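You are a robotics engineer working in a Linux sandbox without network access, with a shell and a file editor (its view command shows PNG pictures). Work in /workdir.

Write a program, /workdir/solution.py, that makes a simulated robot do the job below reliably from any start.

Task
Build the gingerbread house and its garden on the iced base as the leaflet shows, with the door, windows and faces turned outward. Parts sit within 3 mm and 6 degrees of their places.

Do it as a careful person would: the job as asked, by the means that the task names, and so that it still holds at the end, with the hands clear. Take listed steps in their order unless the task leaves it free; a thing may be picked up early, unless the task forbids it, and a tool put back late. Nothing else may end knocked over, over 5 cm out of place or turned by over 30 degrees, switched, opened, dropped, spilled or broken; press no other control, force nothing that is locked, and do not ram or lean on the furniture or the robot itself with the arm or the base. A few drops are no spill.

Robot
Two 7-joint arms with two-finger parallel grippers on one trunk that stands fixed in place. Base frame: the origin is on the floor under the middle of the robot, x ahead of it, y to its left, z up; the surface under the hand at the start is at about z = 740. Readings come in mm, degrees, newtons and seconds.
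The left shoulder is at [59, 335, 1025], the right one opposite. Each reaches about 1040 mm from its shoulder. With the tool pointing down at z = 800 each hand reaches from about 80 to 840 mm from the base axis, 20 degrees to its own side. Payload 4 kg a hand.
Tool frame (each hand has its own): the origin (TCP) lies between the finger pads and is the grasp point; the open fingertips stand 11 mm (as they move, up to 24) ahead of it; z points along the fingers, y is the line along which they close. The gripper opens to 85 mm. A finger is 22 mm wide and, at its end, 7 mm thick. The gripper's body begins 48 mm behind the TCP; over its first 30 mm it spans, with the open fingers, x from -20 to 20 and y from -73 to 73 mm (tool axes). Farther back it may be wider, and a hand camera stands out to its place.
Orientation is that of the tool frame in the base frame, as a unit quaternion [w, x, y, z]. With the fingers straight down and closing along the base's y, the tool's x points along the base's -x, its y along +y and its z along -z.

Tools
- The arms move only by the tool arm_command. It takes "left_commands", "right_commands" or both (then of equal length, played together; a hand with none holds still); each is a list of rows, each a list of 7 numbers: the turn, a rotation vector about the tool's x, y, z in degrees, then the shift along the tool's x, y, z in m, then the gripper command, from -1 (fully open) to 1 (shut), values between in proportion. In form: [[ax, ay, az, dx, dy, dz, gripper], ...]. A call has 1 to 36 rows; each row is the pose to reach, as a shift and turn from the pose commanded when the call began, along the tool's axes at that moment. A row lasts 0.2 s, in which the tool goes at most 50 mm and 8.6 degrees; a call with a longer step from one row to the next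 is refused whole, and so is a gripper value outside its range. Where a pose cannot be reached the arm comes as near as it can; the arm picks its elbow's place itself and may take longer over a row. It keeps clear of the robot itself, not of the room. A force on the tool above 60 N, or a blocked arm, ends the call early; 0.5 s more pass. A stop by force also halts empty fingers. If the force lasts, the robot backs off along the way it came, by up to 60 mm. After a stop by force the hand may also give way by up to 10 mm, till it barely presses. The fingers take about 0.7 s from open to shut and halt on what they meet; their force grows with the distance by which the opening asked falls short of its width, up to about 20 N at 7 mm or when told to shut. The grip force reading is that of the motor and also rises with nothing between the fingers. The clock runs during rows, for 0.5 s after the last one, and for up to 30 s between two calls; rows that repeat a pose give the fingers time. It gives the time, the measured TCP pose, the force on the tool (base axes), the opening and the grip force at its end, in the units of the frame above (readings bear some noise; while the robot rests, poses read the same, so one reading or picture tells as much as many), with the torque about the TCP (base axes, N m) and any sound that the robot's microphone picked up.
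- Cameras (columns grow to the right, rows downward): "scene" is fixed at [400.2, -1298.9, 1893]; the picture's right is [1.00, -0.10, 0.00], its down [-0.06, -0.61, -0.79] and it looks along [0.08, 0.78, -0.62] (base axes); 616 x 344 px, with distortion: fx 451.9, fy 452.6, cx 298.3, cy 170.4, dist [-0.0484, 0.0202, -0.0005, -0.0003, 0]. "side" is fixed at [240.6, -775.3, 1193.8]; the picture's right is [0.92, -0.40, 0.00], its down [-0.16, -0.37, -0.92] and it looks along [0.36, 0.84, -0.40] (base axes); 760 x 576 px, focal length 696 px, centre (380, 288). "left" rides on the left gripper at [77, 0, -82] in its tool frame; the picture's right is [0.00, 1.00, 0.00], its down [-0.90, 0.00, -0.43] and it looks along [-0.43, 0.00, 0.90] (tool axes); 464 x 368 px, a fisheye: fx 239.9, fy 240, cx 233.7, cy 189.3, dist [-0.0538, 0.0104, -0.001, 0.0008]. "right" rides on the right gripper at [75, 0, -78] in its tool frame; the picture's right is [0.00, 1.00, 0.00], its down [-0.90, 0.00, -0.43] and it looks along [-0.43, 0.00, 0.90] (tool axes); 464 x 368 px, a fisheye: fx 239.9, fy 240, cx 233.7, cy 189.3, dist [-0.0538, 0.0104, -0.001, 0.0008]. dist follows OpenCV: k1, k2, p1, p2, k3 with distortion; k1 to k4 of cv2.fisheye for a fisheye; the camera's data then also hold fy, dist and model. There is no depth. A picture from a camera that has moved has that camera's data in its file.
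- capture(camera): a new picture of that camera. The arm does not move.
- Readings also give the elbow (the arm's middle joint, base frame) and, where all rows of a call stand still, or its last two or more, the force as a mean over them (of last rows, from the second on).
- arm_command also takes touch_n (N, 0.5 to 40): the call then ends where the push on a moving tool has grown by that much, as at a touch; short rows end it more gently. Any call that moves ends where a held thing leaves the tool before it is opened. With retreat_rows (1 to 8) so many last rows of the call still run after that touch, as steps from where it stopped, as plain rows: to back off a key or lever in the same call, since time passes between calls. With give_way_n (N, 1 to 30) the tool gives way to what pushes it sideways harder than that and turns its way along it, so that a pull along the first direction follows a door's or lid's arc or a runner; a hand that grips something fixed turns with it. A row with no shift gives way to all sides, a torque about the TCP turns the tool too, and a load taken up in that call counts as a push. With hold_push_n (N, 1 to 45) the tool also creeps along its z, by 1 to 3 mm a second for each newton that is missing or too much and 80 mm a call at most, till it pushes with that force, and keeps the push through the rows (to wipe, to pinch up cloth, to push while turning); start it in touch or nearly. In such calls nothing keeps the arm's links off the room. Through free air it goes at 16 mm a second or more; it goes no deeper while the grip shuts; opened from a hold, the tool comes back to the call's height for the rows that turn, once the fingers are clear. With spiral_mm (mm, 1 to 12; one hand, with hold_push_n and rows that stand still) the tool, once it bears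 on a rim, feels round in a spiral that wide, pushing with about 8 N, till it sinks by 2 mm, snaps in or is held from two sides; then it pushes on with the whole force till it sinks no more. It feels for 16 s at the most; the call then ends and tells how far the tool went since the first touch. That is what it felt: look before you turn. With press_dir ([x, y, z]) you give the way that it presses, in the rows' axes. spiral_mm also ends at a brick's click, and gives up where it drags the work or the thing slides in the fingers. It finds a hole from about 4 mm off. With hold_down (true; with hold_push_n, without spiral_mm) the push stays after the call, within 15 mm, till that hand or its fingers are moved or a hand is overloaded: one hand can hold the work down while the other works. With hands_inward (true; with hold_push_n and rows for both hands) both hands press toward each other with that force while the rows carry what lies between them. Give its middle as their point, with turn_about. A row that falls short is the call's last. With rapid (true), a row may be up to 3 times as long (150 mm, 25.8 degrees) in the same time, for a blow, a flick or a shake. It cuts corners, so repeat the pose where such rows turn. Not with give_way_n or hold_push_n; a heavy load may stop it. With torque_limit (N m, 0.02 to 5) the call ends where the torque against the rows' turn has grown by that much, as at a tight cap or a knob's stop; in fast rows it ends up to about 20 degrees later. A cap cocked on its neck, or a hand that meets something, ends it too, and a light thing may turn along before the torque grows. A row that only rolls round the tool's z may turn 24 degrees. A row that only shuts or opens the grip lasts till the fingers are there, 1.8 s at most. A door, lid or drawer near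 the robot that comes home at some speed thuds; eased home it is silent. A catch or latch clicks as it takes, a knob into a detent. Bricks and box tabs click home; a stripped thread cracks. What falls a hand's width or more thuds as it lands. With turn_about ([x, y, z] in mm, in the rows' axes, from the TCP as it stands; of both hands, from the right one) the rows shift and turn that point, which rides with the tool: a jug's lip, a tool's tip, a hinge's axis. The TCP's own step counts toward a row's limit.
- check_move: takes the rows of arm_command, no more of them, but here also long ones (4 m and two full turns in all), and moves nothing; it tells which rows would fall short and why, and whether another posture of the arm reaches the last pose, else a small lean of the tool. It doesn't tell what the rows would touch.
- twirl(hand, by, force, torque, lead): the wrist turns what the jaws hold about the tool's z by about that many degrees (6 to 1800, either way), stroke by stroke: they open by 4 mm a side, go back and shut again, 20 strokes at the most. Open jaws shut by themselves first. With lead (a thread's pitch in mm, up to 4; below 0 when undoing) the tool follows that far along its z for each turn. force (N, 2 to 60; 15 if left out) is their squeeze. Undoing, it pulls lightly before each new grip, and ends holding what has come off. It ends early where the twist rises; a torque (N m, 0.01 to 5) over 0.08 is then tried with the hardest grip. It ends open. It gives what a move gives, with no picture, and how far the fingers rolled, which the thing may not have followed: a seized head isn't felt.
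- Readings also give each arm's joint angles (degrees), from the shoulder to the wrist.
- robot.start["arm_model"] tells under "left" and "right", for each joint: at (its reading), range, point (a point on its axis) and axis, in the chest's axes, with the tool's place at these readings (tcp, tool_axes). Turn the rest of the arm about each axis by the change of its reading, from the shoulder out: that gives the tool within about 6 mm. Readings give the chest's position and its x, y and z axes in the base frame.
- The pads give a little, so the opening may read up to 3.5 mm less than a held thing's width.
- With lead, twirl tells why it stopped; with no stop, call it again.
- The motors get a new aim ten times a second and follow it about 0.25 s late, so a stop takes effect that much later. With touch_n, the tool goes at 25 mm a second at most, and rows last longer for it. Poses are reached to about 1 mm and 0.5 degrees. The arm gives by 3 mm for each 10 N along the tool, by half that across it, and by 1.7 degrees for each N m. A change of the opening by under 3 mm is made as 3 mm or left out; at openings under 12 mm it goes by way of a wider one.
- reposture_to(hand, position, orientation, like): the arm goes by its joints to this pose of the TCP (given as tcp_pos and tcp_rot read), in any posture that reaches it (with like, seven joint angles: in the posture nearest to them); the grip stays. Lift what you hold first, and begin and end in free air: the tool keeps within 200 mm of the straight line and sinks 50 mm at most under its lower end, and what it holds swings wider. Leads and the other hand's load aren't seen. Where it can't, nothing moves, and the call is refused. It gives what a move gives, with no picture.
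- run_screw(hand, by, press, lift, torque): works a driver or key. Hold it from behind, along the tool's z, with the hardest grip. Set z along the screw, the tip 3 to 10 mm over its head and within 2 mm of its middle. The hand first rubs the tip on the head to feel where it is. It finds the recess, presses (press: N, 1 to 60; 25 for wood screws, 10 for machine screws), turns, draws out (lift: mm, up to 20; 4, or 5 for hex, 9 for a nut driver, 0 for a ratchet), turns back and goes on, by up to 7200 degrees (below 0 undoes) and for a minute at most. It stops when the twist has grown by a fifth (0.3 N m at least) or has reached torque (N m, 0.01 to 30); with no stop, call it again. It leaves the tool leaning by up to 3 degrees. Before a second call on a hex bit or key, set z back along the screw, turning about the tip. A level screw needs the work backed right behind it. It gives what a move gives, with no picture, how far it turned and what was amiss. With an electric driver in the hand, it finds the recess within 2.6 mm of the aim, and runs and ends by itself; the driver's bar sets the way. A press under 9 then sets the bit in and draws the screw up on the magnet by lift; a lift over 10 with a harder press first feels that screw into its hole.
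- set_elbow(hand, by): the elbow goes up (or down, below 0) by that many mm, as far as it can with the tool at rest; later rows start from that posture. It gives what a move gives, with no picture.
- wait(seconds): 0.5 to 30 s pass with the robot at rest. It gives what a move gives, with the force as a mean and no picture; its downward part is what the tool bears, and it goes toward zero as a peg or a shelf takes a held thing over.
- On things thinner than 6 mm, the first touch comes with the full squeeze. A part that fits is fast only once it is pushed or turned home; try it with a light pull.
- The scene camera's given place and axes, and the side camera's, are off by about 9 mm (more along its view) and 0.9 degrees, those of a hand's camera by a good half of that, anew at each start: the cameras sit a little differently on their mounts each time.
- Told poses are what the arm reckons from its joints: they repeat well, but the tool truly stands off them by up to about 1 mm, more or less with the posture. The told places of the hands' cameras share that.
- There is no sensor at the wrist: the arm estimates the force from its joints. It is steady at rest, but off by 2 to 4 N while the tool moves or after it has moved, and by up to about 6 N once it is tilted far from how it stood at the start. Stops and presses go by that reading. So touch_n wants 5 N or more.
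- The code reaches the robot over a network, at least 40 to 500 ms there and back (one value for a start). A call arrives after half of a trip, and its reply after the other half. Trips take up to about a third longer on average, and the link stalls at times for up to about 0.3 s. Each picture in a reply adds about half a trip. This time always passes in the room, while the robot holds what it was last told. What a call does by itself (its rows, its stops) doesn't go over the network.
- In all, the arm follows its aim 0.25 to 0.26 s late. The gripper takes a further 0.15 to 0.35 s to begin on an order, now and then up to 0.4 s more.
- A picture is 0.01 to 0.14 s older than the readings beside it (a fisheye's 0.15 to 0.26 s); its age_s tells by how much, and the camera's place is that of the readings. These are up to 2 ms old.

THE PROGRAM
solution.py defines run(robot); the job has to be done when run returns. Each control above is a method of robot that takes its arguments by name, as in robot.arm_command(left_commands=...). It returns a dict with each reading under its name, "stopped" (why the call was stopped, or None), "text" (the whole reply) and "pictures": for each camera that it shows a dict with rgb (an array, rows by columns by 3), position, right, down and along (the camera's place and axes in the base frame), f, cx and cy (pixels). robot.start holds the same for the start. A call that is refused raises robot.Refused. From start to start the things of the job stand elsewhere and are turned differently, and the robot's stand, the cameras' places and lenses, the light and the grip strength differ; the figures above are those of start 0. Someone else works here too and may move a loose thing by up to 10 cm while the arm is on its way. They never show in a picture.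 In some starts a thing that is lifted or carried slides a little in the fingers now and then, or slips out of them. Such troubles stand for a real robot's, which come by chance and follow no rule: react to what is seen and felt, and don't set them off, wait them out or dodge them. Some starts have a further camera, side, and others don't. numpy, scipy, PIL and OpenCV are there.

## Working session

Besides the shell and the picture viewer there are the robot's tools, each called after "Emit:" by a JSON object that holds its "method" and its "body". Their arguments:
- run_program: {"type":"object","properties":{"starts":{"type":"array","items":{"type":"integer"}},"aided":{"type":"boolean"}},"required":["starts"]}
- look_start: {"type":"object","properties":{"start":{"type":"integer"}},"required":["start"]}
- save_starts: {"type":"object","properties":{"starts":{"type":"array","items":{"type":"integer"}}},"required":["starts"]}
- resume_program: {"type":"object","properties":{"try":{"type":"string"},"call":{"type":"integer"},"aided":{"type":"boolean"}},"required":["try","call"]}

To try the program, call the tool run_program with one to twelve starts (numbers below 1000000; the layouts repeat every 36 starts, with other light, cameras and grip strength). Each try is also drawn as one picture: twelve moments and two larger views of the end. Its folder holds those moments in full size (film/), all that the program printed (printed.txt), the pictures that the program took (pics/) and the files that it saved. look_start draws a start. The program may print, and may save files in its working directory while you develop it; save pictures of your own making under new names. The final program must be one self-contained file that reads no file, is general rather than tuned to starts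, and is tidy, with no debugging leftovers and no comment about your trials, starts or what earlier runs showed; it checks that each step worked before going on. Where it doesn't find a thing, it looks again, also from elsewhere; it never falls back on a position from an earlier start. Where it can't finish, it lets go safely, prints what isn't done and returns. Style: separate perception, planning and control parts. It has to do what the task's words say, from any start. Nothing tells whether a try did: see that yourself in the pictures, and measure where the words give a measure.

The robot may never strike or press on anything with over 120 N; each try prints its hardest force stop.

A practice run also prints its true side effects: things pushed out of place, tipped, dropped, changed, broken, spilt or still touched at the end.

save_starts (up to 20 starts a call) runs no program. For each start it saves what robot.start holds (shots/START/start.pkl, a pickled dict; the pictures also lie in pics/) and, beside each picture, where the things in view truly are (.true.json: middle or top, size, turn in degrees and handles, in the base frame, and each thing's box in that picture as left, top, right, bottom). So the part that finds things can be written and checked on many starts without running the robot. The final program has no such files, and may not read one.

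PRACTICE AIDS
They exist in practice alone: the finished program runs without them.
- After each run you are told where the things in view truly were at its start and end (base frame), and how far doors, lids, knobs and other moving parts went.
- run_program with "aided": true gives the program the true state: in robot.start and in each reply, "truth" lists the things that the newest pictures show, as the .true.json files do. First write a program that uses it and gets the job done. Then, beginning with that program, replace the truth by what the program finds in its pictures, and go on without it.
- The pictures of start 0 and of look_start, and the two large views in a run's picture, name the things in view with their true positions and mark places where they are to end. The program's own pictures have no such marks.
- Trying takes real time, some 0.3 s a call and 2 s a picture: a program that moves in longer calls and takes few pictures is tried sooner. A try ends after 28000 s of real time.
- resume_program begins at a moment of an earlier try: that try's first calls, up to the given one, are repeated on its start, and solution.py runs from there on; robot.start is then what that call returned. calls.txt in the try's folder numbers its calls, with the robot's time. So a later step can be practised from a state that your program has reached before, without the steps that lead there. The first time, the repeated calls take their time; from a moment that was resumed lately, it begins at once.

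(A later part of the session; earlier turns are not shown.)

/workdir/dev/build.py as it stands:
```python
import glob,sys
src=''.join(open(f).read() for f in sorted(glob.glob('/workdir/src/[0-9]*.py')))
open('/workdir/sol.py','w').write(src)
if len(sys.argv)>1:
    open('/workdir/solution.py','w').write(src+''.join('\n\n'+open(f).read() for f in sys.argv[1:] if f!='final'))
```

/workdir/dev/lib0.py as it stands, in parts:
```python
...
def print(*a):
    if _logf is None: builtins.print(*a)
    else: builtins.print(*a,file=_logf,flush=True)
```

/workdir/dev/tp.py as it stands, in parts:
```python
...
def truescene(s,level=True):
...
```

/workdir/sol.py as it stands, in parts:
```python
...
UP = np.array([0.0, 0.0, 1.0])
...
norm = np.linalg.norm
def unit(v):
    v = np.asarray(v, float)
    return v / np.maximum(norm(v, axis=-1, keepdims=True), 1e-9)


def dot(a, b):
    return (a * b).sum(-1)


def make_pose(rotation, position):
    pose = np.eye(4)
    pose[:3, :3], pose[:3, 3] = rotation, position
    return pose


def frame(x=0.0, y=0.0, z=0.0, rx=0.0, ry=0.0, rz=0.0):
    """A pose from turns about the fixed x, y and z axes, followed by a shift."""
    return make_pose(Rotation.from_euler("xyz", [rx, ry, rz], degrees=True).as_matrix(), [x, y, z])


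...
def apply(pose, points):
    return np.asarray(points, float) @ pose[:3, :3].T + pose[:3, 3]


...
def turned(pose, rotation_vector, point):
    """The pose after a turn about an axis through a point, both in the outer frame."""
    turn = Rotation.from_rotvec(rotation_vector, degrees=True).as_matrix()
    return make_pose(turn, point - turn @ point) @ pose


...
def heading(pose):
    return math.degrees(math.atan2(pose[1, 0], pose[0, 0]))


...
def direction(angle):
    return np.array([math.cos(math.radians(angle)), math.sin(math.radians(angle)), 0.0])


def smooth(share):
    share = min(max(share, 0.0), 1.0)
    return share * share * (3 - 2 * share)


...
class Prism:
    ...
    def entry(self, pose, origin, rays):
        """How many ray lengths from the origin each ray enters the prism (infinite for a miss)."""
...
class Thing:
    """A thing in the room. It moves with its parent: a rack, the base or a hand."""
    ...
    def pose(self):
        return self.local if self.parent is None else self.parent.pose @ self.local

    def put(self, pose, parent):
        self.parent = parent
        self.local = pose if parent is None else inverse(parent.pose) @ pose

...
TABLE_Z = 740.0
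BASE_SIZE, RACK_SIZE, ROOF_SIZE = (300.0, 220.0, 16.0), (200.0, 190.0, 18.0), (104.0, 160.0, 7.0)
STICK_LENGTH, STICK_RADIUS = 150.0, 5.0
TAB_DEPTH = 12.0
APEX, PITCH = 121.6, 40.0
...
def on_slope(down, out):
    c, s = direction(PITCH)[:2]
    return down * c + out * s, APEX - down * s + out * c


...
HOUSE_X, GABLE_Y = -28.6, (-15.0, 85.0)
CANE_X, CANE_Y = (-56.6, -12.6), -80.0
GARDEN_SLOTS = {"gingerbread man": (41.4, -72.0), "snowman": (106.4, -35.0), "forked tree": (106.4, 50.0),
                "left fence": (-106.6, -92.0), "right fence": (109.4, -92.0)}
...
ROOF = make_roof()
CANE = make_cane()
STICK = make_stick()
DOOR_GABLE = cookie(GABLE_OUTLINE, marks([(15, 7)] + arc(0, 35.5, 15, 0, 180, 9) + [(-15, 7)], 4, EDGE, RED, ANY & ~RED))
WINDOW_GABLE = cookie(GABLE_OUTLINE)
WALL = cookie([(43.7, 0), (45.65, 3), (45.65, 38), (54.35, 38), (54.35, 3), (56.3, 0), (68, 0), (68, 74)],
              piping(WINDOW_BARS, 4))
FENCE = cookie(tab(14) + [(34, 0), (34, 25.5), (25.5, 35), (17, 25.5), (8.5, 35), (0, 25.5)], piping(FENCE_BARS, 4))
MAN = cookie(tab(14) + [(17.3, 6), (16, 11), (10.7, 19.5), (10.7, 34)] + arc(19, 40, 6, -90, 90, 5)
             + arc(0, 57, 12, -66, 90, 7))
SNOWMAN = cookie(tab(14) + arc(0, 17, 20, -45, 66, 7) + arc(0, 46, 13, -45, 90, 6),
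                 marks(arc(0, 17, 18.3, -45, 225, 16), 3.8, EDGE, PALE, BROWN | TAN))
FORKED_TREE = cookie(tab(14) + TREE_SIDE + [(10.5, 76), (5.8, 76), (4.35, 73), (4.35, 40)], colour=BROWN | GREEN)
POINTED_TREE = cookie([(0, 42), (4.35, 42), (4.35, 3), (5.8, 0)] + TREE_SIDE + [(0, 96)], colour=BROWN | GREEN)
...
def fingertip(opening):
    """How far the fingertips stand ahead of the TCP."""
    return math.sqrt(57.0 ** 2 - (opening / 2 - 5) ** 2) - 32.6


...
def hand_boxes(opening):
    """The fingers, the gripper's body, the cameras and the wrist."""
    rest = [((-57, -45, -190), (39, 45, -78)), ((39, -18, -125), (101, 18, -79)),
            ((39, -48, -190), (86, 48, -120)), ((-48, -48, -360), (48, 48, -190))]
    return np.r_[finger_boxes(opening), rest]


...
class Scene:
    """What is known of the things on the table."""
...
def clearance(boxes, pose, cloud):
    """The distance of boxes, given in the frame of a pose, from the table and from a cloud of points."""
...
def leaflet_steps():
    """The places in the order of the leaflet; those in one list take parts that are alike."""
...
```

```bash
cd /workdir && cat > dev/t7.py <<'E'
from dev.tp import *
sc=Scene(); base=sc.add(Thing('base',BASE,frame(500,0,756)))
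P={p.name:p for ps in leaflet_steps() for p in ps}
for n,p in P.items(): sc.add(Thing(n,p.model,p.poses[0],base))
import sys
n=sys.argv[1]; part=sc[n]
for h in HOLDS[part.model]:
    tool=part.pose@frame(z=P[n].drop)@h.tool
    c={t.name:round(clearance(hand_boxes(h.loose),tool,apply(t.pose,t.model.cloud)),1) for t in sc if t is not part}
    print(h.anchor[:3,3],tool[:3,2],'cam',tool[:3,0],{k:float(v) for k,v in c.items() if v<10})
E
python -m dev.t7 "right cane"
```

```text
[11.  0. 56.] [ 0. -0. -1.] cam [-0.  1. -0.] {'gingerbread man': 0.0}
[11.  0. 56.] [ 0.  0. -1.] cam [-0. -1. -0.] {'gingerbread man': 0.0}
[11.  0. 54.] [ 0.   -0.31 -0.95] cam [-0.    0.95 -0.31] {'door gable': 8.1, 'right roof': 0.0, 'left roof': 0.0, 'gingerbread man': 0.0, 'peppermint stick': 0.0}
[11.  0. 54.] [ 0.   -0.31 -0.95] cam [-0.   -0.95  0.31] {'door gable': 6.0, 'right roof': 0.0, 'left roof': 0.0, 'gingerbread man': 0.0, 'peppermint stick': 0.0}
[11.  0. 54.] [ 0.    0.31 -0.95] cam [-0.    0.95  0.31] {'gingerbread man': 0.0}
[11.  0. 54.] [ 0.    0.31 -0.95] cam [-0.   -0.95 -0.31] {'gingerbread man': 0.0}
[11.    0.   52.11] [ 0.   -0.57 -0.82] cam [-0.    0.82 -0.57] {'door gable': 0.0, 'window gable': 0.7, 'right wall': 1.5, 'right roof': 0.0, 'left roof': 0.0, 'gingerbread man': 0.0, 'peppermint stick': 0.0}
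[11.    0.   52.11] [ 0.   -0.57 -0.82] cam [-0.   -0.82  0.57] {'door gable': 0.0, 'right roof': 0.0, 'left roof': 0.0, 'gingerbread man': 0.0, 'peppermint stick': 0.0}
[11.    0.   52.11] [ 0.    0.57 -0.82] cam [-0.    0.82  0.57] {'gingerbread man': 0.0}
[11.    0.   52.11] [ 0.    0.57 -0.82] cam [-0.   -0.82 -0.57] {'gingerbread man': 0.0}
[11.  -3.5 56. ] [ 0. -0. -1.] cam [-0.  1. -0.] {'gingerbread man': 0.0}
[11.  -3.5 56. ] [ 0.  0. -1.] cam [-0. -1. -0.] {'gingerbread man': 0.0}
[11.  -3.5 54. ] [ 0.   -0.31 -0.95] cam [-0.    0.95 -0.31] {'door gable': 7.5, 'right roof': 0.0, 'left roof': 0.0, 'gingerbread man': 0.0, 'peppermint stick': 0.0}
[11.  -3.5 54. ] [ 0.   -0.31 -0.95] cam [-0.   -0.95  0.31] {'door gable': 4.9, 'right roof': 0.0, 'left roof': 0.0, 'gingerbread man': 0.0, 'peppermint stick': 0.0}
[11.  -3.5 54. ] [ 0.    0.31 -0.95] cam [-0.    0.95  0.31] {'gingerbread man': 0.0}
[11.  -3.5 54. ] [ 0.    0.31 -0.95] cam [-0.   -0.95 -0.31] {'gingerbread man': 0.0}
[11.   -3.5  52.11] [ 0.   -0.57 -0.82] cam [-0.    0.82 -0.57] {'door gable': 0.0, 'window gable': 4.0, 'right wall': 1.5, 'right roof': 0.0, 'left roof': 0.0, 'gingerbread man': 0.0, 'peppermint stick': 0.0}
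[11.   -3.5  52.11] [ 0.   -0.57 -0.82] cam [-0.   -0.82  0.57] {'door gable': 0.0, 'right roof': 0.0, 'left roof': 0.0, 'gingerbread man': 0.0, 'peppermint stick': 0.0}
[11.   -3.5  52.11] [ 0.    0.57 -0.82] cam [-0.    0.82  0.57] {'gingerbread man': 0.0}
[11.   -3.5  52.11] [ 0.    0.57 -0.82] cam [-0.   -0.82 -0.57] {'gingerbread man': 0.0}
[11.   3.5 56. ] [ 0. -0. -1.] cam [-0.  1. -0.] {'gingerbread man': 0.0}
[11.   3.5 56. ] [ 0.  0. -1.] cam [-0. -1. -0.] {'gingerbread man': 0.0}
[11.   3.5 54. ] [ 0.   -0.31 -0.95] cam [-0.    0.95 -0.31] {'door gable': 7.5, 'right roof': 0.0, 'left roof': 0.0, 'gingerbread man': 0.0, 'peppermint stick': 0.0}
[11.   3.5 54. ] [ 0.   -0.31 -0.95] cam [-0.   -0.95  0.31] {'door gable': 7.0, 'right roof': 0.0, 'left roof': 0.0, 'gingerbread man': 0.0, 'peppermint stick': 0.0}
[11.   3.5 54. ] [ 0.    0.31 -0.95] cam [-0.    0.95  0.31] {'gingerbread man': 0.0}
[11.   3.5 54. ] [ 0.    0.31 -0.95] cam [-0.   -0.95 -0.31] {'gingerbread man': 0.0}
[11.    3.5  52.11] [ 0.   -0.57 -0.82] cam [-0.    0.82 -0.57] {'door gable': 0.0, 'window gable': 0.0, 'right wall': 1.5, 'right roof': 0.0, 'left roof': 0.0, 'gingerbread man': 0.0, 'peppermint stick': 0.0}
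[11.    3.5  52.11] [ 0.   -0.57 -0.82] cam [-0.   -0.82  0.57] {'door gable': 0.0, 'right wall': 7.4, 'right roof': 0.0, 'left roof': 0.0, 'gingerbread man': 0.0, 'peppermint stick': 0.0}
[11.    3.5  52.11] [ 0.    0.57 -0.82] cam [-0.    0.82  0.57] {'gingerbread man': 0.0}
[11.    3.5  52.11] [ 0.    0.57 -0.82] cam [-0.   -0.82 -0.57] {'gingerbread man': 0.0}
[11. -7. 56.] [ 0. -0. -1.] cam [-0.  1. -0.] {'gingerbread man': 0.5}
[11. -7. 56.] [ 0.  0. -1.] cam [-0. -1. -0.] {'gingerbread man': 0.5}
[11. -7. 54.] [ 0.   -0.31 -0.95] cam [-0.    0.95 -0.31] {'door gable': 8.4, 'right roof': 0.0, 'left roof': 0.0, 'gingerbread man': 0.0, 'peppermint stick': 0.0}
[11. -7. 54.] [ 0.   -0.31 -0.95] cam [-0.   -0.95  0.31] {'door gable': 3.8, 'right roof': 0.0, 'left roof': 0.0, 'gingerbread man': 0.0, 'peppermint stick': 0.0}
[11. -7. 54.] [ 0.    0.31 -0.95] cam [-0.    0.95  0.31] {'gingerbread man': 0.0}
[11. -7. 54.] [ 0.    0.31 -0.95] cam [-0.   -0.95 -0.31] {'gingerbread man': 0.0}
[11.   -7.   52.11] [ 0.   -0.57 -0.82] cam [-0.    0.82 -0.57] {'door gable': 0.0, 'window gable': 7.5, 'right wall': 1.5, 'right roof': 0.0, 'left roof': 0.0, 'gingerbread man': 0.0, 'peppermint stick': 0.0}
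[11.   -7.   52.11] [ 0.   -0.57 -0.82] cam [-0.   -0.82  0.57] {'door gable': 0.0, 'right roof': 0.0, 'left roof': 0.0, 'gingerbread man': 0.0, 'peppermint stick': 0.0}
[11.   -7.   52.11] [ 0.    0.57 -0.82] cam [-0.    0.82  0.57] {'gingerbread man': 0.0}
[11.   -7.   52.11] [ 0.    0.57 -0.82] cam [-0.   -0.82 -0.57] {'gingerbread man': 0.0}
[11.  7. 56.] [ 0. -0. -1.] cam [-0.  1. -0.] {'right roof': 8.0, 'left roof': 8.0, 'gingerbread man': 0.0}
[11.  7. 56.] [ 0.  0. -1.] cam [-0. -1. -0.] {'right roof': 8.0, 'left roof': 8.0, 'gingerbread man': 0.0}
[11.  7. 54.] [ 0.   -0.31 -0.95] cam [-0.    0.95 -0.31] {'door gable': 8.1, 'right roof': 0.0, 'left roof': 0.0, 'gingerbread man': 0.0, 'peppermint stick': 0.0}
[11.  7. 54.] [ 0.   -0.31 -0.95] cam [-0.   -0.95  0.31] {'door gable': 8.1, 'right roof': 0.0, 'left roof': 0.0, 'gingerbread man': 0.0, 'peppermint stick': 0.0}
[11.  7. 54.] [ 0.    0.31 -0.95] cam [-0.    0.95  0.31] {'gingerbread man': 0.0}
[11.  7. 54.] [ 0.    0.31 -0.95] cam [-0.   -0.95 -0.31] {'gingerbread man': 0.0}
[11.    7.   52.11] [ 0.   -0.57 -0.82] cam [-0.    0.82 -0.57] {'door gable': 0.0, 'window gable': 0.0, 'right wall': 1.5, 'right roof': 0.0, 'left roof': 0.0, 'gingerbread man': 0.0, 'peppermint stick': 0.0}
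[11.    7.   52.11] [ 0.   -0.57 -0.82] cam [-0.   -0.82  0.57] {'door gable': 0.0, 'right wall': 5.5, 'right roof': 0.0, 'left roof': 0.0, 'gingerbread man': 0.0, 'peppermint stick': 0.0}
[11.    7.   52.11] [ 0.    0.57 -0.82] cam [-0.    0.82  0.57] {'gingerbread man': 0.0}
[11.    7.   52.11] [ 0.    0.57 -0.82] cam [-0.   -0.82 -0.57] {'gingerbread man': 0.0}
```

```bash
cd /workdir && cat > src/4_planning.py <<'E'
# =====================================================================================
# Planning
# =====================================================================================

SHOULDERS = {"left": np.array([59.0, 335.0, 1025.0]), "right": np.array([59.0, -335.0, 1025.0])}
UPPER_ARM, FOREARM, WRIST = 421.0, 314.5, 309.5
MAX_REACH, MAX_TWIST = 726.0, 155.0
FINGERS_DOWN = frame(ry=180)
HOVER = 8.0     # how far a held part stays from everything while it is lined up


class Trouble(Exception):
    """A step did not work or cannot be done."""


def forearm(side, point, axis):
    """The forearm's direction and the wrist's distance from the shoulder, for a TCP and a tool axis."""
    reach = point - WRIST * axis - SHOULDERS[side]
    line, distance = unit(reach), np.clip(norm(reach, axis=-1, keepdims=True), 200.0, 733.0)
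    along = (UPPER_ARM ** 2 - FOREARM ** 2 + distance ** 2) / (2 * distance)
    across = unit(np.cross(UP, line))
    elbow = unit(np.cross(line, across) + across * (0.3 if side == "left" else -0.3))
    return unit(line * (distance - along) - elbow * np.sqrt(UPPER_ARM ** 2 - along ** 2)), norm(reach, axis=-1)


def tool_pose(side, point, axis, twist_angle):
    """The pose with this TCP and tool axis in which the last joint stands at about this angle."""
    y = unit(np.cross(axis, forearm(side, point, axis)[0]))
    return make_pose(np.c_[np.cross(y, axis), y, axis], point) @ frame(rz=twist_angle)


def posture(side, poses):
    """For tool poses: the wrist's distance from the shoulder, its bend and its twist."""
    x, y, axis, point = np.moveaxis(poses[..., :3, :], -1, 0)
    arm, distance = forearm(side, point, axis)
    bend = np.arccos(np.clip(dot(arm, axis), -1, 1))
    return distance, np.degrees(bend), np.degrees(np.arctan2(-dot(arm, y), dot(arm, x)))


def twist(side, poses):
    return posture(side, poses)[2]


def strain(side, poses):
    """How near the arm is to its limits in tool poses; over 1 is out of reach."""
    distance, bend, turn = posture(side, poses)
    return np.max(np.abs([(distance - 540) / (MAX_REACH - 540), (bend - 62) / 50, turn / MAX_TWIST]), axis=0)


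def within_reach(side, pose, pivot, limit=MAX_REACH):
    """The pose, leaned about a point toward the shoulder as far as the arm's length needs."""
    for _ in range(8):
        wrist = pose[:3, 3] - WRIST * pose[:3, 2]
        excess = norm(wrist - SHOULDERS[side]) - limit
        if excess < 0.1:
            break
        axis = np.cross(unit(wrist - SHOULDERS[side]), wrist - pivot)
        pose = turned(pose, unit(axis) * min(math.degrees(excess / norm(axis)), 10.0), pivot)
    return pose


def clearance(boxes, pose, cloud):
    """The distance of boxes, given in the frame of a pose, from the table and from a cloud of points."""
    free = (np.minimum(boxes[:, 0] * pose[2, :3], boxes[:, 1] * pose[2, :3]).sum(1) + pose[2, 3]).min() - TABLE_Z
    free, points = min(free, 20.0), pose[:3, :3].T @ (cloud - pose[:3, 3]).T
    points = points[:, ((points > boxes.min((0, 1))[:, None] - 20) & (points < boxes.max((0, 1))[:, None] + 20)).all(0)]
    beyond = np.maximum(np.maximum(boxes[:, 0, :, None] - points, points - boxes[:, 1, :, None]), 0)
    return min(free, math.sqrt((beyond ** 2).sum(1).min(initial=np.inf)))


def route(side, start, start_twist, end, opening, load, cloud):
    """Poses from start to end on the lowest arch that keeps the hand and its load clear."""
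    boxes, end_twist = hand_boxes(opening), twist(side, end)
    pivot = np.array([0.0, 0.0, fingertip(opening)]) if load is None else load.local[:3, 3]

    def pose_at(share, top):
        progress = share if top is None else smooth((share - 0.12) / 0.76)
        axis, point = (start + (end - start) * progress)[:3, 2:].T
        if top is not None:
            point[2] += (top - point[2]) * smooth(min(share, 1 - share) / 0.3)
        pose = tool_pose(side, point, unit(axis), start_twist + (end_twist - start_twist) * progress)
        return within_reach(side, pose, apply(pose, pivot), MAX_REACH + 3)

    def room(pose):
        free = clearance(boxes, pose, cloud)
        return free if load is None else min(free, clearance(load.model.bounds[None], pose @ load.local, cloud))

    ends = [(pose[:3, 3], room(pose)) for pose in (start, end)]
    best = (-np.inf, None)
    for lift in (None, 0, 30, 60, 100, 150):
        top = None if lift is None else max(start[2, 3], end[2, 3]) + lift
        poses = [pose_at(share, top) for share in np.linspace(0, 1, 61)[1:]]
        wanted = [min([18.0] + [0.7 * free - 0.5 + 0.2 * norm(pose[:3, 3] - at) for at, free in ends]) for pose in poses]
        spare = min(room(pose) - need for pose, need in zip(poses, wanted))
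        best = max(best, (spare, poses), key=lambda entry: entry[0])
        if spare >= 0:
            break
    if best[0] < -9:
        raise Trouble("no clear way for the %s hand" % side)
    return best[1]


class Hold:
    """A way to hold a thing: the tool's pose in the thing's frame and the openings that go with it."""

    def __init__(self, anchor, depth, width, squeezed, play, cost):
        self.tool = anchor @ FINGERS_DOWN @ frame(z=depth - fingertip(width))
        self.width, self.squeezed, self.cost = width, squeezed, cost
        self.wide, self.loose = width + 2 * play, width + play


def cookie_holds(*anchors):
    """By the faces, with the hand tilted in the cookie's plane. Gingerbread breaks in a harder grip."""
    return [Hold(frame(x, 0, z, ry=tilt) @ frame(rz=flip), 12, 7, 6.4, 8, abs(tilt) / 35 + abs(x) / 40)
            for x, z in anchors for tilt in (0, -12, 12, -24, 24, -35, 35) for flip in (0, 180)]


def branch_holds():
    """By the branches on one side, which leaves room for the forked tree."""
    return [Hold(frame(rz=turn) @ frame(7 + direction(tilt) @ (11, 12, 0), 0, 60 - tilt / 4, ry=tilt) @ frame(rz=flip),
                 12, 7, 6.4, 8, tilt / 35) for turn in (0, 180) for tilt in (0, 12, 24, 35) for flip in (0, 180)]


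def knob_holds():
    """By the knob, with the lowest corner of the fingers just clear of the roof."""
    return [Hold(frame(z=8 + np.abs(direction(tilt)) @ (12, 11, 0), ry=tilt, rz=turn), 12, 20, 17.5, 8, abs(tilt) / 40)
            for turn in range(0, 360, 30) for tilt in (0, -14, 14, -27, 27, -40, 40)]


def cane_holds():
    """Across the hook, which keeps the hand slim toward the house."""
    return [Hold(frame(11, shift, 57 - abs(tilt) / 9, rx=tilt) @ frame(rz=turn), 12, 30, 27.5, 6,
                 abs(tilt) / 35 + abs(shift) / 12)
            for shift in (0, -6, 6) for tilt in (0, -12, 12, -24, 24, -35, 35) for turn in (-90, 90)]


def stick_holds(along=0.0):
    """From above, with the lowest corner of the fingers just under the stick's axis."""
    return [Hold(frame(along + 7 * np.sign(tilt), 0, 11 * abs(direction(tilt)[1]) - 3.6, ry=tilt) @ frame(rz=flip),
                 0, 10, 0, 8, abs(tilt) / 20) for tilt in (0, -12, 12, -24, 24) for flip in (0, 180)]


HOLDS = {DOOR_GABLE: cookie_holds((0, 103)), WINDOW_GABLE: cookie_holds((0, 103)), WALL: cookie_holds((0, 62)),
         FENCE: cookie_holds((0, 24), (-12, 24), (12, 24), (-24, 24), (24, 24)), MAN: cookie_holds((0, 57)),
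         SNOWMAN: cookie_holds((0, 47)), FORKED_TREE: cookie_holds((0, 58)), POINTED_TREE: branch_holds(),
         ROOF: knob_holds(), CANE: cane_holds(), STICK: stick_holds()}


class Place:
    """Where a part belongs: its equally good poses, and its way there along its own z.

    It is clear of all at 'depth' above its seat, and is let go at 'release' from it.
    """

    def __init__(self, name, model, poses, depth=TAB_DEPTH, release=np.eye(4)):
        self.name, self.model, self.poses, self.depth, self.release = name, model, poses, depth, release


def leaflet_steps():
    """The places on the base in the order of the leaflet; those in one list take parts that are alike."""
    house = frame(HOUSE_X, np.mean(GABLE_Y))
    slot = {name: frame(*centre) for name, centre in GARDEN_SLOTS.items()}
    x, z = on_slope(ROOF_SIZE[0] / 2 + 0.5, 0)
    ridge = house @ frame(z=APEX + STICK_RADIUS / direction(90 - PITCH)[0])
    sides = (("right", 0), ("left", 180))
    return [[Place("door gable", DOOR_GABLE, [frame(HOUSE_X, GABLE_Y[0])])],
            [Place("window gable", WINDOW_GABLE, [frame(HOUSE_X, GABLE_Y[1], rz=180)])],
            [Place(name + " wall", WALL, [house @ frame(rz=turn) @ frame(50, rz=90)], 80) for name, turn in sides],
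            [Place(name + " roof", ROOF, [house @ frame(rz=turn) @ frame(x, 0, z, ry=PITCH)], 14) for name, turn in sides],
            [Place("gingerbread man", MAN, [slot["gingerbread man"]])],
            [Place("snowman", SNOWMAN, [slot["snowman"]])],
            [Place("forked tree", FORKED_TREE, [slot["forked tree"]])],
            [Place("peppermint stick", STICK, [ridge @ frame(rz=turn) for turn in (-90, 90)], 10, frame(z=1.2))],
            [Place(name + " fence", FENCE, [slot[name + " fence"]]) for name, _ in sides],
            [Place(name + " cane", CANE, [frame(x, CANE_Y, rz=turn)], release=frame(z=2.5, ry=-2.5))
             for (name, turn), x in zip(sides, CANE_X[::-1])],
            [Place("pointed tree", POINTED_TREE, [slot["forked tree"] @ frame(rz=turn) for turn in (-90, 90)], 76)]]


def strain_cost(side, tools, limit=1.0):
    """The cost of reaching each of some groups of tool poses; infinite beyond the limit."""
    worst = strain(side, tools).max(-1)
    return np.where(worst > limit, np.inf, 6 * np.maximum(worst - 0.6, 0) ** 2)


def crowding_cost(tools, opening, cloud):
    free = min(clearance(hand_boxes(opening), tool, cloud) for tool in tools)
    return max(10 - free, 0) / 5 if free > 0.5 else np.inf


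class Pick:
    """The cheapest way for one hand to take a part in one hold. A cookie may be leaned in its slot for reach."""

    def __init__(self, side, part, hold, cloud):
        self.side, self.part, self.hold, self.cost = side, part, hold, np.inf
        leans = np.array([0] if part.model in (ROOF, STICK) else [0, -3, 3, -6, 6])
        tools = np.array([[self.tool(lean, rise) for rise in (0, TAB_DEPTH + 3)] for lean in leans])
        costs = hold.cost + 0.25 * np.abs(leans) + strain_cost(side, tools)
        for k in np.argsort(costs):
            if costs[k] < self.cost and (cost := costs[k] + crowding_cost(tools[k], hold.wide, cloud)) < self.cost:
                self.cost, self.lean, self.twist = cost, leans[k], twist(side, tools[k, 0])

    def tool(self, lean, rise=0.0):
        return self.part.pose @ frame(rx=lean) @ frame(z=rise) @ self.hold.tool


class Plan:
    """A pick, and the pose of a place to which it brings the part."""

    def __init__(self, pick, place, goal):
        self.pick, self.place, self.goal = pick, place, goal
        self.tools = np.array([goal @ place.release @ frame(z=z) @ pick.hold.tool for z in (0, place.depth + HOVER)])
        self.cost = pick.cost


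def plans_for(scene, part, places, origin):
    """For each place, whose poses are given in the frame 'origin': the plans that touch nothing."""
    cloud = scene.cloud(without=[part])
    around_part = cloud[norm(cloud - part.pose[:3, 3], axis=1) < 300]
    picks = [Pick(side, part, hold, around_part) for side in SHOULDERS for hold in HOLDS[part.model]]
    plans = {}
    for place in places:
        around_place = cloud[norm(cloud - (origin @ place.poses[0])[:3, 3], axis=1) < 300]
        plans[part, place] = [Plan(pick, place, goal) for pick in picks if pick.cost < np.inf for goal in place.poses]
        for plan in plans[part, place]:
            plan.cost += crowding_cost(origin @ plan.tools, plan.pick.hold.loose, around_place)
    return plans


def cheapest(plans, origin, limit):
    """The cost of the best of some plans, with the reach at the place, and that plan. 99 stands for none."""
    best = (99.0, None)
    for side in SHOULDERS:
        own = [plan for plan in plans if plan.pick.side == side and plan.cost < np.inf]
        if own:
            tools = origin @ np.array([plan.tools for plan in own])
            turning = np.abs(twist(side, tools[:, 0]) - [plan.pick.twist for plan in own]) / 400
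            costs = strain_cost(side, tools, limit) + turning + [plan.cost for plan in own]
            best = min(best, (costs.min(), own[costs.argmin()]), key=lambda entry: entry[0])
    return best


def pair_up(plans, origin, limit=1.0):
    """Pairs like parts with their places at the least cost. Gives the costs and plans, cheapest first."""
    parts, places = (list(dict.fromkeys(keys)) for keys in zip(*plans))
    best = {pair: cheapest(options, origin, limit) for pair, options in plans.items()}
    pairings = [[best[pair] for pair in zip(order, places)] for order in itertools.permutations(parts)]
    return sorted(min(pairings, key=lambda pairing: sum(cost for cost, _ in pairing)), key=lambda entry: entry[0])


def step_plans(scene, parts, places, origin):
    return {pair: plans for part in parts for pair, plans in plans_for(scene, part, places, origin).items()}


E
python - <<'E'
from dev.ed import sub
sub(1,'''    return make_pose(Rotation.from_euler("xyz", [rx, ry, rz], degrees=True).as_matrix(), [x, y, z])''','''    (cx, sx), (cy, sy), (cz, sz) = ((math.cos(math.radians(a)), math.sin(math.radians(a))) for a in (rx, ry, rz))
    return np.array([[cz * cy, cz * sy * sx - sz * cx, cz * sy * cx + sz * sx, x],
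                     [sz * cy, sz * sy * sx + cz * cx, sz * sy * cx - cz * sx, y],
                     [-sy, cy * sx, cy * cx, z], [0.0, 0.0, 0.0, 1.0]])''')
E
cat > dev/t6.py <<'E'
from dev.tp import *
import sys
for s in map(int,sys.argv[1:]):
    sc=truescene(s); base=sc['base']; out=[]; t0=time.time()
    for places in leaflet_steps():
        places=list(places)
        while places:
            parts=[t for t in sc if t.model is places[0].model and t.parent is not base]
            P=step_plans(sc,parts,places,base.pose)
            c,p=pair_up(P,base.pose)[0]
            if p is None:
                part=parts[0]; place=places[0]; goal=place.poses[0]
                out.append('[%s %s]'%(place.name,'PLACE' if P[part,place] else 'PICK'))
            else:
                part,place,goal=p.pick.part,p.place,p.goal; out.append('%s%.1f'%(p.pick.side[0],c))
            part.put(base.pose@goal,base); places.remove(place)
    print('%2d'%s,base.pose[:2,3],round(heading(base.pose)),' '.join(out),'%.0fs'%(time.time()-t0),flush=True)
E
python dev/build.py; python - <<'E'
from dev.tp import *
for side in SHOULDERS:
  for t in (-120,30,150):
    p=tool_pose(side,np.array([500,100,900.]),unit([.2,.1,-1]),t); print(twist(side,p),np.linalg.det(p), twist(side,frame(504,200*(1 if side=='left' else -1),1033)@FINGERS_DOWN))
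print(np.abs(frame(1,2,3,10,20,30)[:3,:3]-Rotation.from_euler('xyz',[10,20,30],degrees=True).as_matrix()).max())
E
(python -m dev.t6 $(seq 0 17) > /tmp/a.txt &  python -m dev.t6 $(seq 18 35) > /tmp/b.txt; wait); cat /tmp/a.txt /tmp/b.txt
```

```text
-119.99999999999999 0.9999999999999998 150.60040265437507
29.999999999999993 1.0 150.60040265437507
150.0 0.9999999999999998 150.60040265437507
-119.99999999999999 0.9999999999999997 -150.60040265437507
29.999999999999996 0.9999999999999999 -150.60040265437507
150.0 0.9999999999999997 -150.60040265437507
2.220446049250313e-16
 0 [510.  38.] 178 l0.2 l1.1 l0.1 l0.4 r0.7 r1.5 r1.6 r0.3 r1.1 r3.0 r1.0 l2.2 r0.4 r2.6 r1.8 15s
 1 [532. -42.] 15 l0.6 l1.5 l0.1 l0.4 r0.9 l1.2 r1.4 r0.2 r0.6 [peppermint stick PICK] r0.9 r1.7 r0.5 r1.8 r2.1 13s
 2 [534.  51.] 10 l0.6 l1.1 l0.2 l0.3 l0.7 l0.8 r1.8 r0.7 r2.8 l3.0 r1.2 r1.2 r0.6 r1.8 r2.4 10s
 3 [498.  71.] 169 l0.2 l1.0 l0.1 l0.4 r0.7 r1.0 r1.7 r0.4 r1.0 l3.7 r1.1 l3.0 r0.6 r3.0 r2.0 8s
 4 [507.  30.] -178 l0.8 l2.6 l0.1 l0.4 l0.3 r2.1 r1.8 r0.5 r1.9 l3.0 r1.0 l2.9 r0.3 r3.0 r3.1 12s
 5 [569.  -1.] 4 l0.7 l1.6 l0.1 l0.3 r0.3 r1.7 r1.9 r0.8 [forked tree PLACE] [peppermint stick PICK] r1.1 r1.2 r0.6 r2.2 r3.7 10s
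 6 [646.  99.] -91 l0.8 l3.7 l0.3 l0.7 r0.4 l0.7 r1.6 r0.3 r2.7 l3.2 r0.8 l2.5 r1.1 r2.1 r3.9 8s
 7 [456. -13.] 27 l0.5 l0.9 l0.2 l0.3 l0.6 r1.0 r1.5 r0.3 r1.9 [peppermint stick PICK] r0.9 r2.2 r0.4 r2.1 r2.8 7s
 8 [562.  20.] -3 l0.5 l1.5 l0.1 l0.4 r0.6 r1.4 r1.5 r0.5 r1.5 r3.0 r0.9 r1.1 r0.9 r1.8 r2.9 9s
 9 [489.  54.] 161 l0.3 l1.5 l0.1 l0.4 r0.5 r0.9 r1.7 r0.5 r1.7 r3.0 r1.0 [left fence PLACE] r0.3 [right cane PLACE] r2.7 6s
10 [525. 106.] -6 l0.4 l0.9 l0.1 l0.4 r0.5 l1.4 r1.9 r0.7 r3.5 l3.0 r1.1 r1.1 r1.0 r1.8 r1.9 6s
11 [625. -12.] -87 l2.2 [window gable PICK] l0.8 l0.8 l0.4 r0.6 r1.3 r0.0 r1.0 l3.6 r0.6 r1.4 r0.8 r1.7 r2.0 7s
12 [554.  72.] -99 l0.1 l0.9 l0.2 l0.3 l0.4 l1.0 r1.4 r0.1 r0.8 l3.0 r0.8 l1.6 r0.5 r1.8 r2.0 8s
13 [523.  41.] 179 l0.3 l1.6 l0.1 l0.4 r0.2 r1.7 r1.6 r0.4 r1.2 l2.8 r0.9 [left fence PLACE] r0.7 r2.6 r2.2 12s
14 [448.  12.] 98 l1.1 l2.5 l0.1 l0.4 r0.2 l0.7 r1.7 r0.5 r1.9 l2.8 r1.0 r1.4 r0.4 r3.1 r3.1 6s
15 [533.  75.] 4 l0.4 l0.7 l0.1 l0.4 r0.2 l1.4 r1.7 r0.6 r2.5 l3.0 r1.0 r1.1 r0.8 r1.9 r2.8 7s
16 [553.  46.] 19 l0.6 l1.5 l0.2 l0.3 r0.6 l1.4 r1.7 r0.7 r1.7 l3.0 r1.1 r1.4 r0.4 r1.9 r3.5 5s
17 [455.  25.] 167 l0.3 l1.6 l0.1 l0.4 l0.6 l1.2 r1.7 r0.5 r1.7 [peppermint stick PICK] r1.0 r2.2 r0.2 [right cane PLACE] r2.7 10s
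18 [620.  22.] -95 l0.9 l3.7 l0.3 l0.7 r0.6 l0.7 r1.5 r0.2 r1.8 l3.3 r0.6 r2.0 r0.8 r1.8 r2.8 7s
19 [441.  45.] 16 l0.4 l0.2 l0.2 l0.3 l0.6 l0.8 r1.7 r0.4 r2.6 l2.8 r0.9 r1.9 r0.7 r2.2 r3.5 14s
20 [469.  29.] -176 l0.3 l1.7 l0.1 l0.4 r0.6 l1.0 r1.6 r0.4 r1.1 l3.0 r0.9 r2.5 r0.2 r2.6 r2.1 12s
21 [499.  -2.] 6 l0.9 l2.1 l0.1 l0.3 r0.7 l1.1 r1.7 r0.4 r2.6 l4.0 r0.8 r1.8 r0.9 r2.2 r3.8 7s
22 [482. -42.] -179 l0.3 l1.4 l0.1 l0.5 l0.3 r1.4 r1.7 r0.4 r1.2 l2.9 r1.0 r2.0 r0.4 r2.6 r2.3 12s
23 [692. 139.] -92 l1.0 [window gable PLACE] l0.5 l0.8 r0.6 l0.8 r1.9 r0.7 r3.0 l3.8 r1.0 l1.9 r2.5 [left cane PLACE] r3.7 14s
24 [479.  15.] -160 l0.6 l2.4 l0.2 l0.3 l0.6 l1.0 r1.6 r0.3 r0.4 l3.0 r1.0 l2.2 r0.1 r2.3 r1.6 8s
25 [546. 195.] 1 l1.3 l2.7 l0.1 l0.4 r0.2 l1.6 r3.5 r2.9 [forked tree PLACE] l3.1 r1.0 r1.3 r1.1 r2.2 [pointed tree PLACE] 8s
26 [537.  58.] 160 l0.3 l1.5 l0.0 l0.5 l0.8 r1.7 r1.7 r0.4 r0.9 l3.0 r1.0 [left fence PLACE] r1.0 [right cane PLACE] r1.8 8s
27 [575.  85.] -166 l1.5 [window gable PICK] l0.1 l0.7 l0.4 l1.8 r1.7 r0.4 r0.9 l3.0 r1.3 l2.8 [right cane PLACE] [left cane PLACE] r2.1 10s
28 [613. -79.] 5 l1.5 l3.1 l0.1 l1.0 l0.4 l1.6 r2.0 r0.9 [forked tree PLACE] [peppermint stick PICK] r1.0 r1.3 r0.8 r2.2 r5.2 6s
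29 [563.  38.] -20 l0.2 l0.4 l0.0 l0.5 r0.8 r1.6 r1.3 r0.2 r0.9 r3.1 r0.7 r1.0 r1.8 r2.1 r2.2 9s
30 [593.  35.] 4 l0.4 l0.8 l0.1 l0.4 r0.6 l1.6 r2.4 r1.3 [forked tree PLACE] l3.8 r1.1 r1.2 r0.7 r2.2 r4.9 8s
31 [571.  -6.] 151 l0.9 l2.5 l0.0 l1.4 l0.5 r1.5 r1.8 r0.5 r2.3 r3.0 r1.0 [left fence PLACE] r0.8 [right cane PLACE] r3.0 7s
32 [567.  43.] -11 l0.8 l2.0 l0.1 l0.4 r0.7 r1.8 r1.5 r0.5 r1.8 l3.1 r0.8 r1.0 r1.2 r2.1 r2.8 13s
33 [552.  47.] -176 l0.4 l1.8 l0.1 l0.6 l0.2 r1.8 r1.6 r0.3 r1.0 l3.0 r1.0 l4.6 r1.0 r2.4 r1.8 6s
34 [450.  48.] 13 l0.4 l0.6 l0.2 l0.3 l0.6 l0.8 r1.4 r0.2 r1.7 [peppermint stick PICK] r0.9 r1.9 r0.8 r1.9 r2.4 10s
35 [536.  31.] 176 l0.2 l0.8 l0.1 l0.7 l0.7 l1.6 r1.8 r0.5 r2.0 r3.0 r0.9 [left fence PLACE] r1.2 r2.7 r3.1 6s
```

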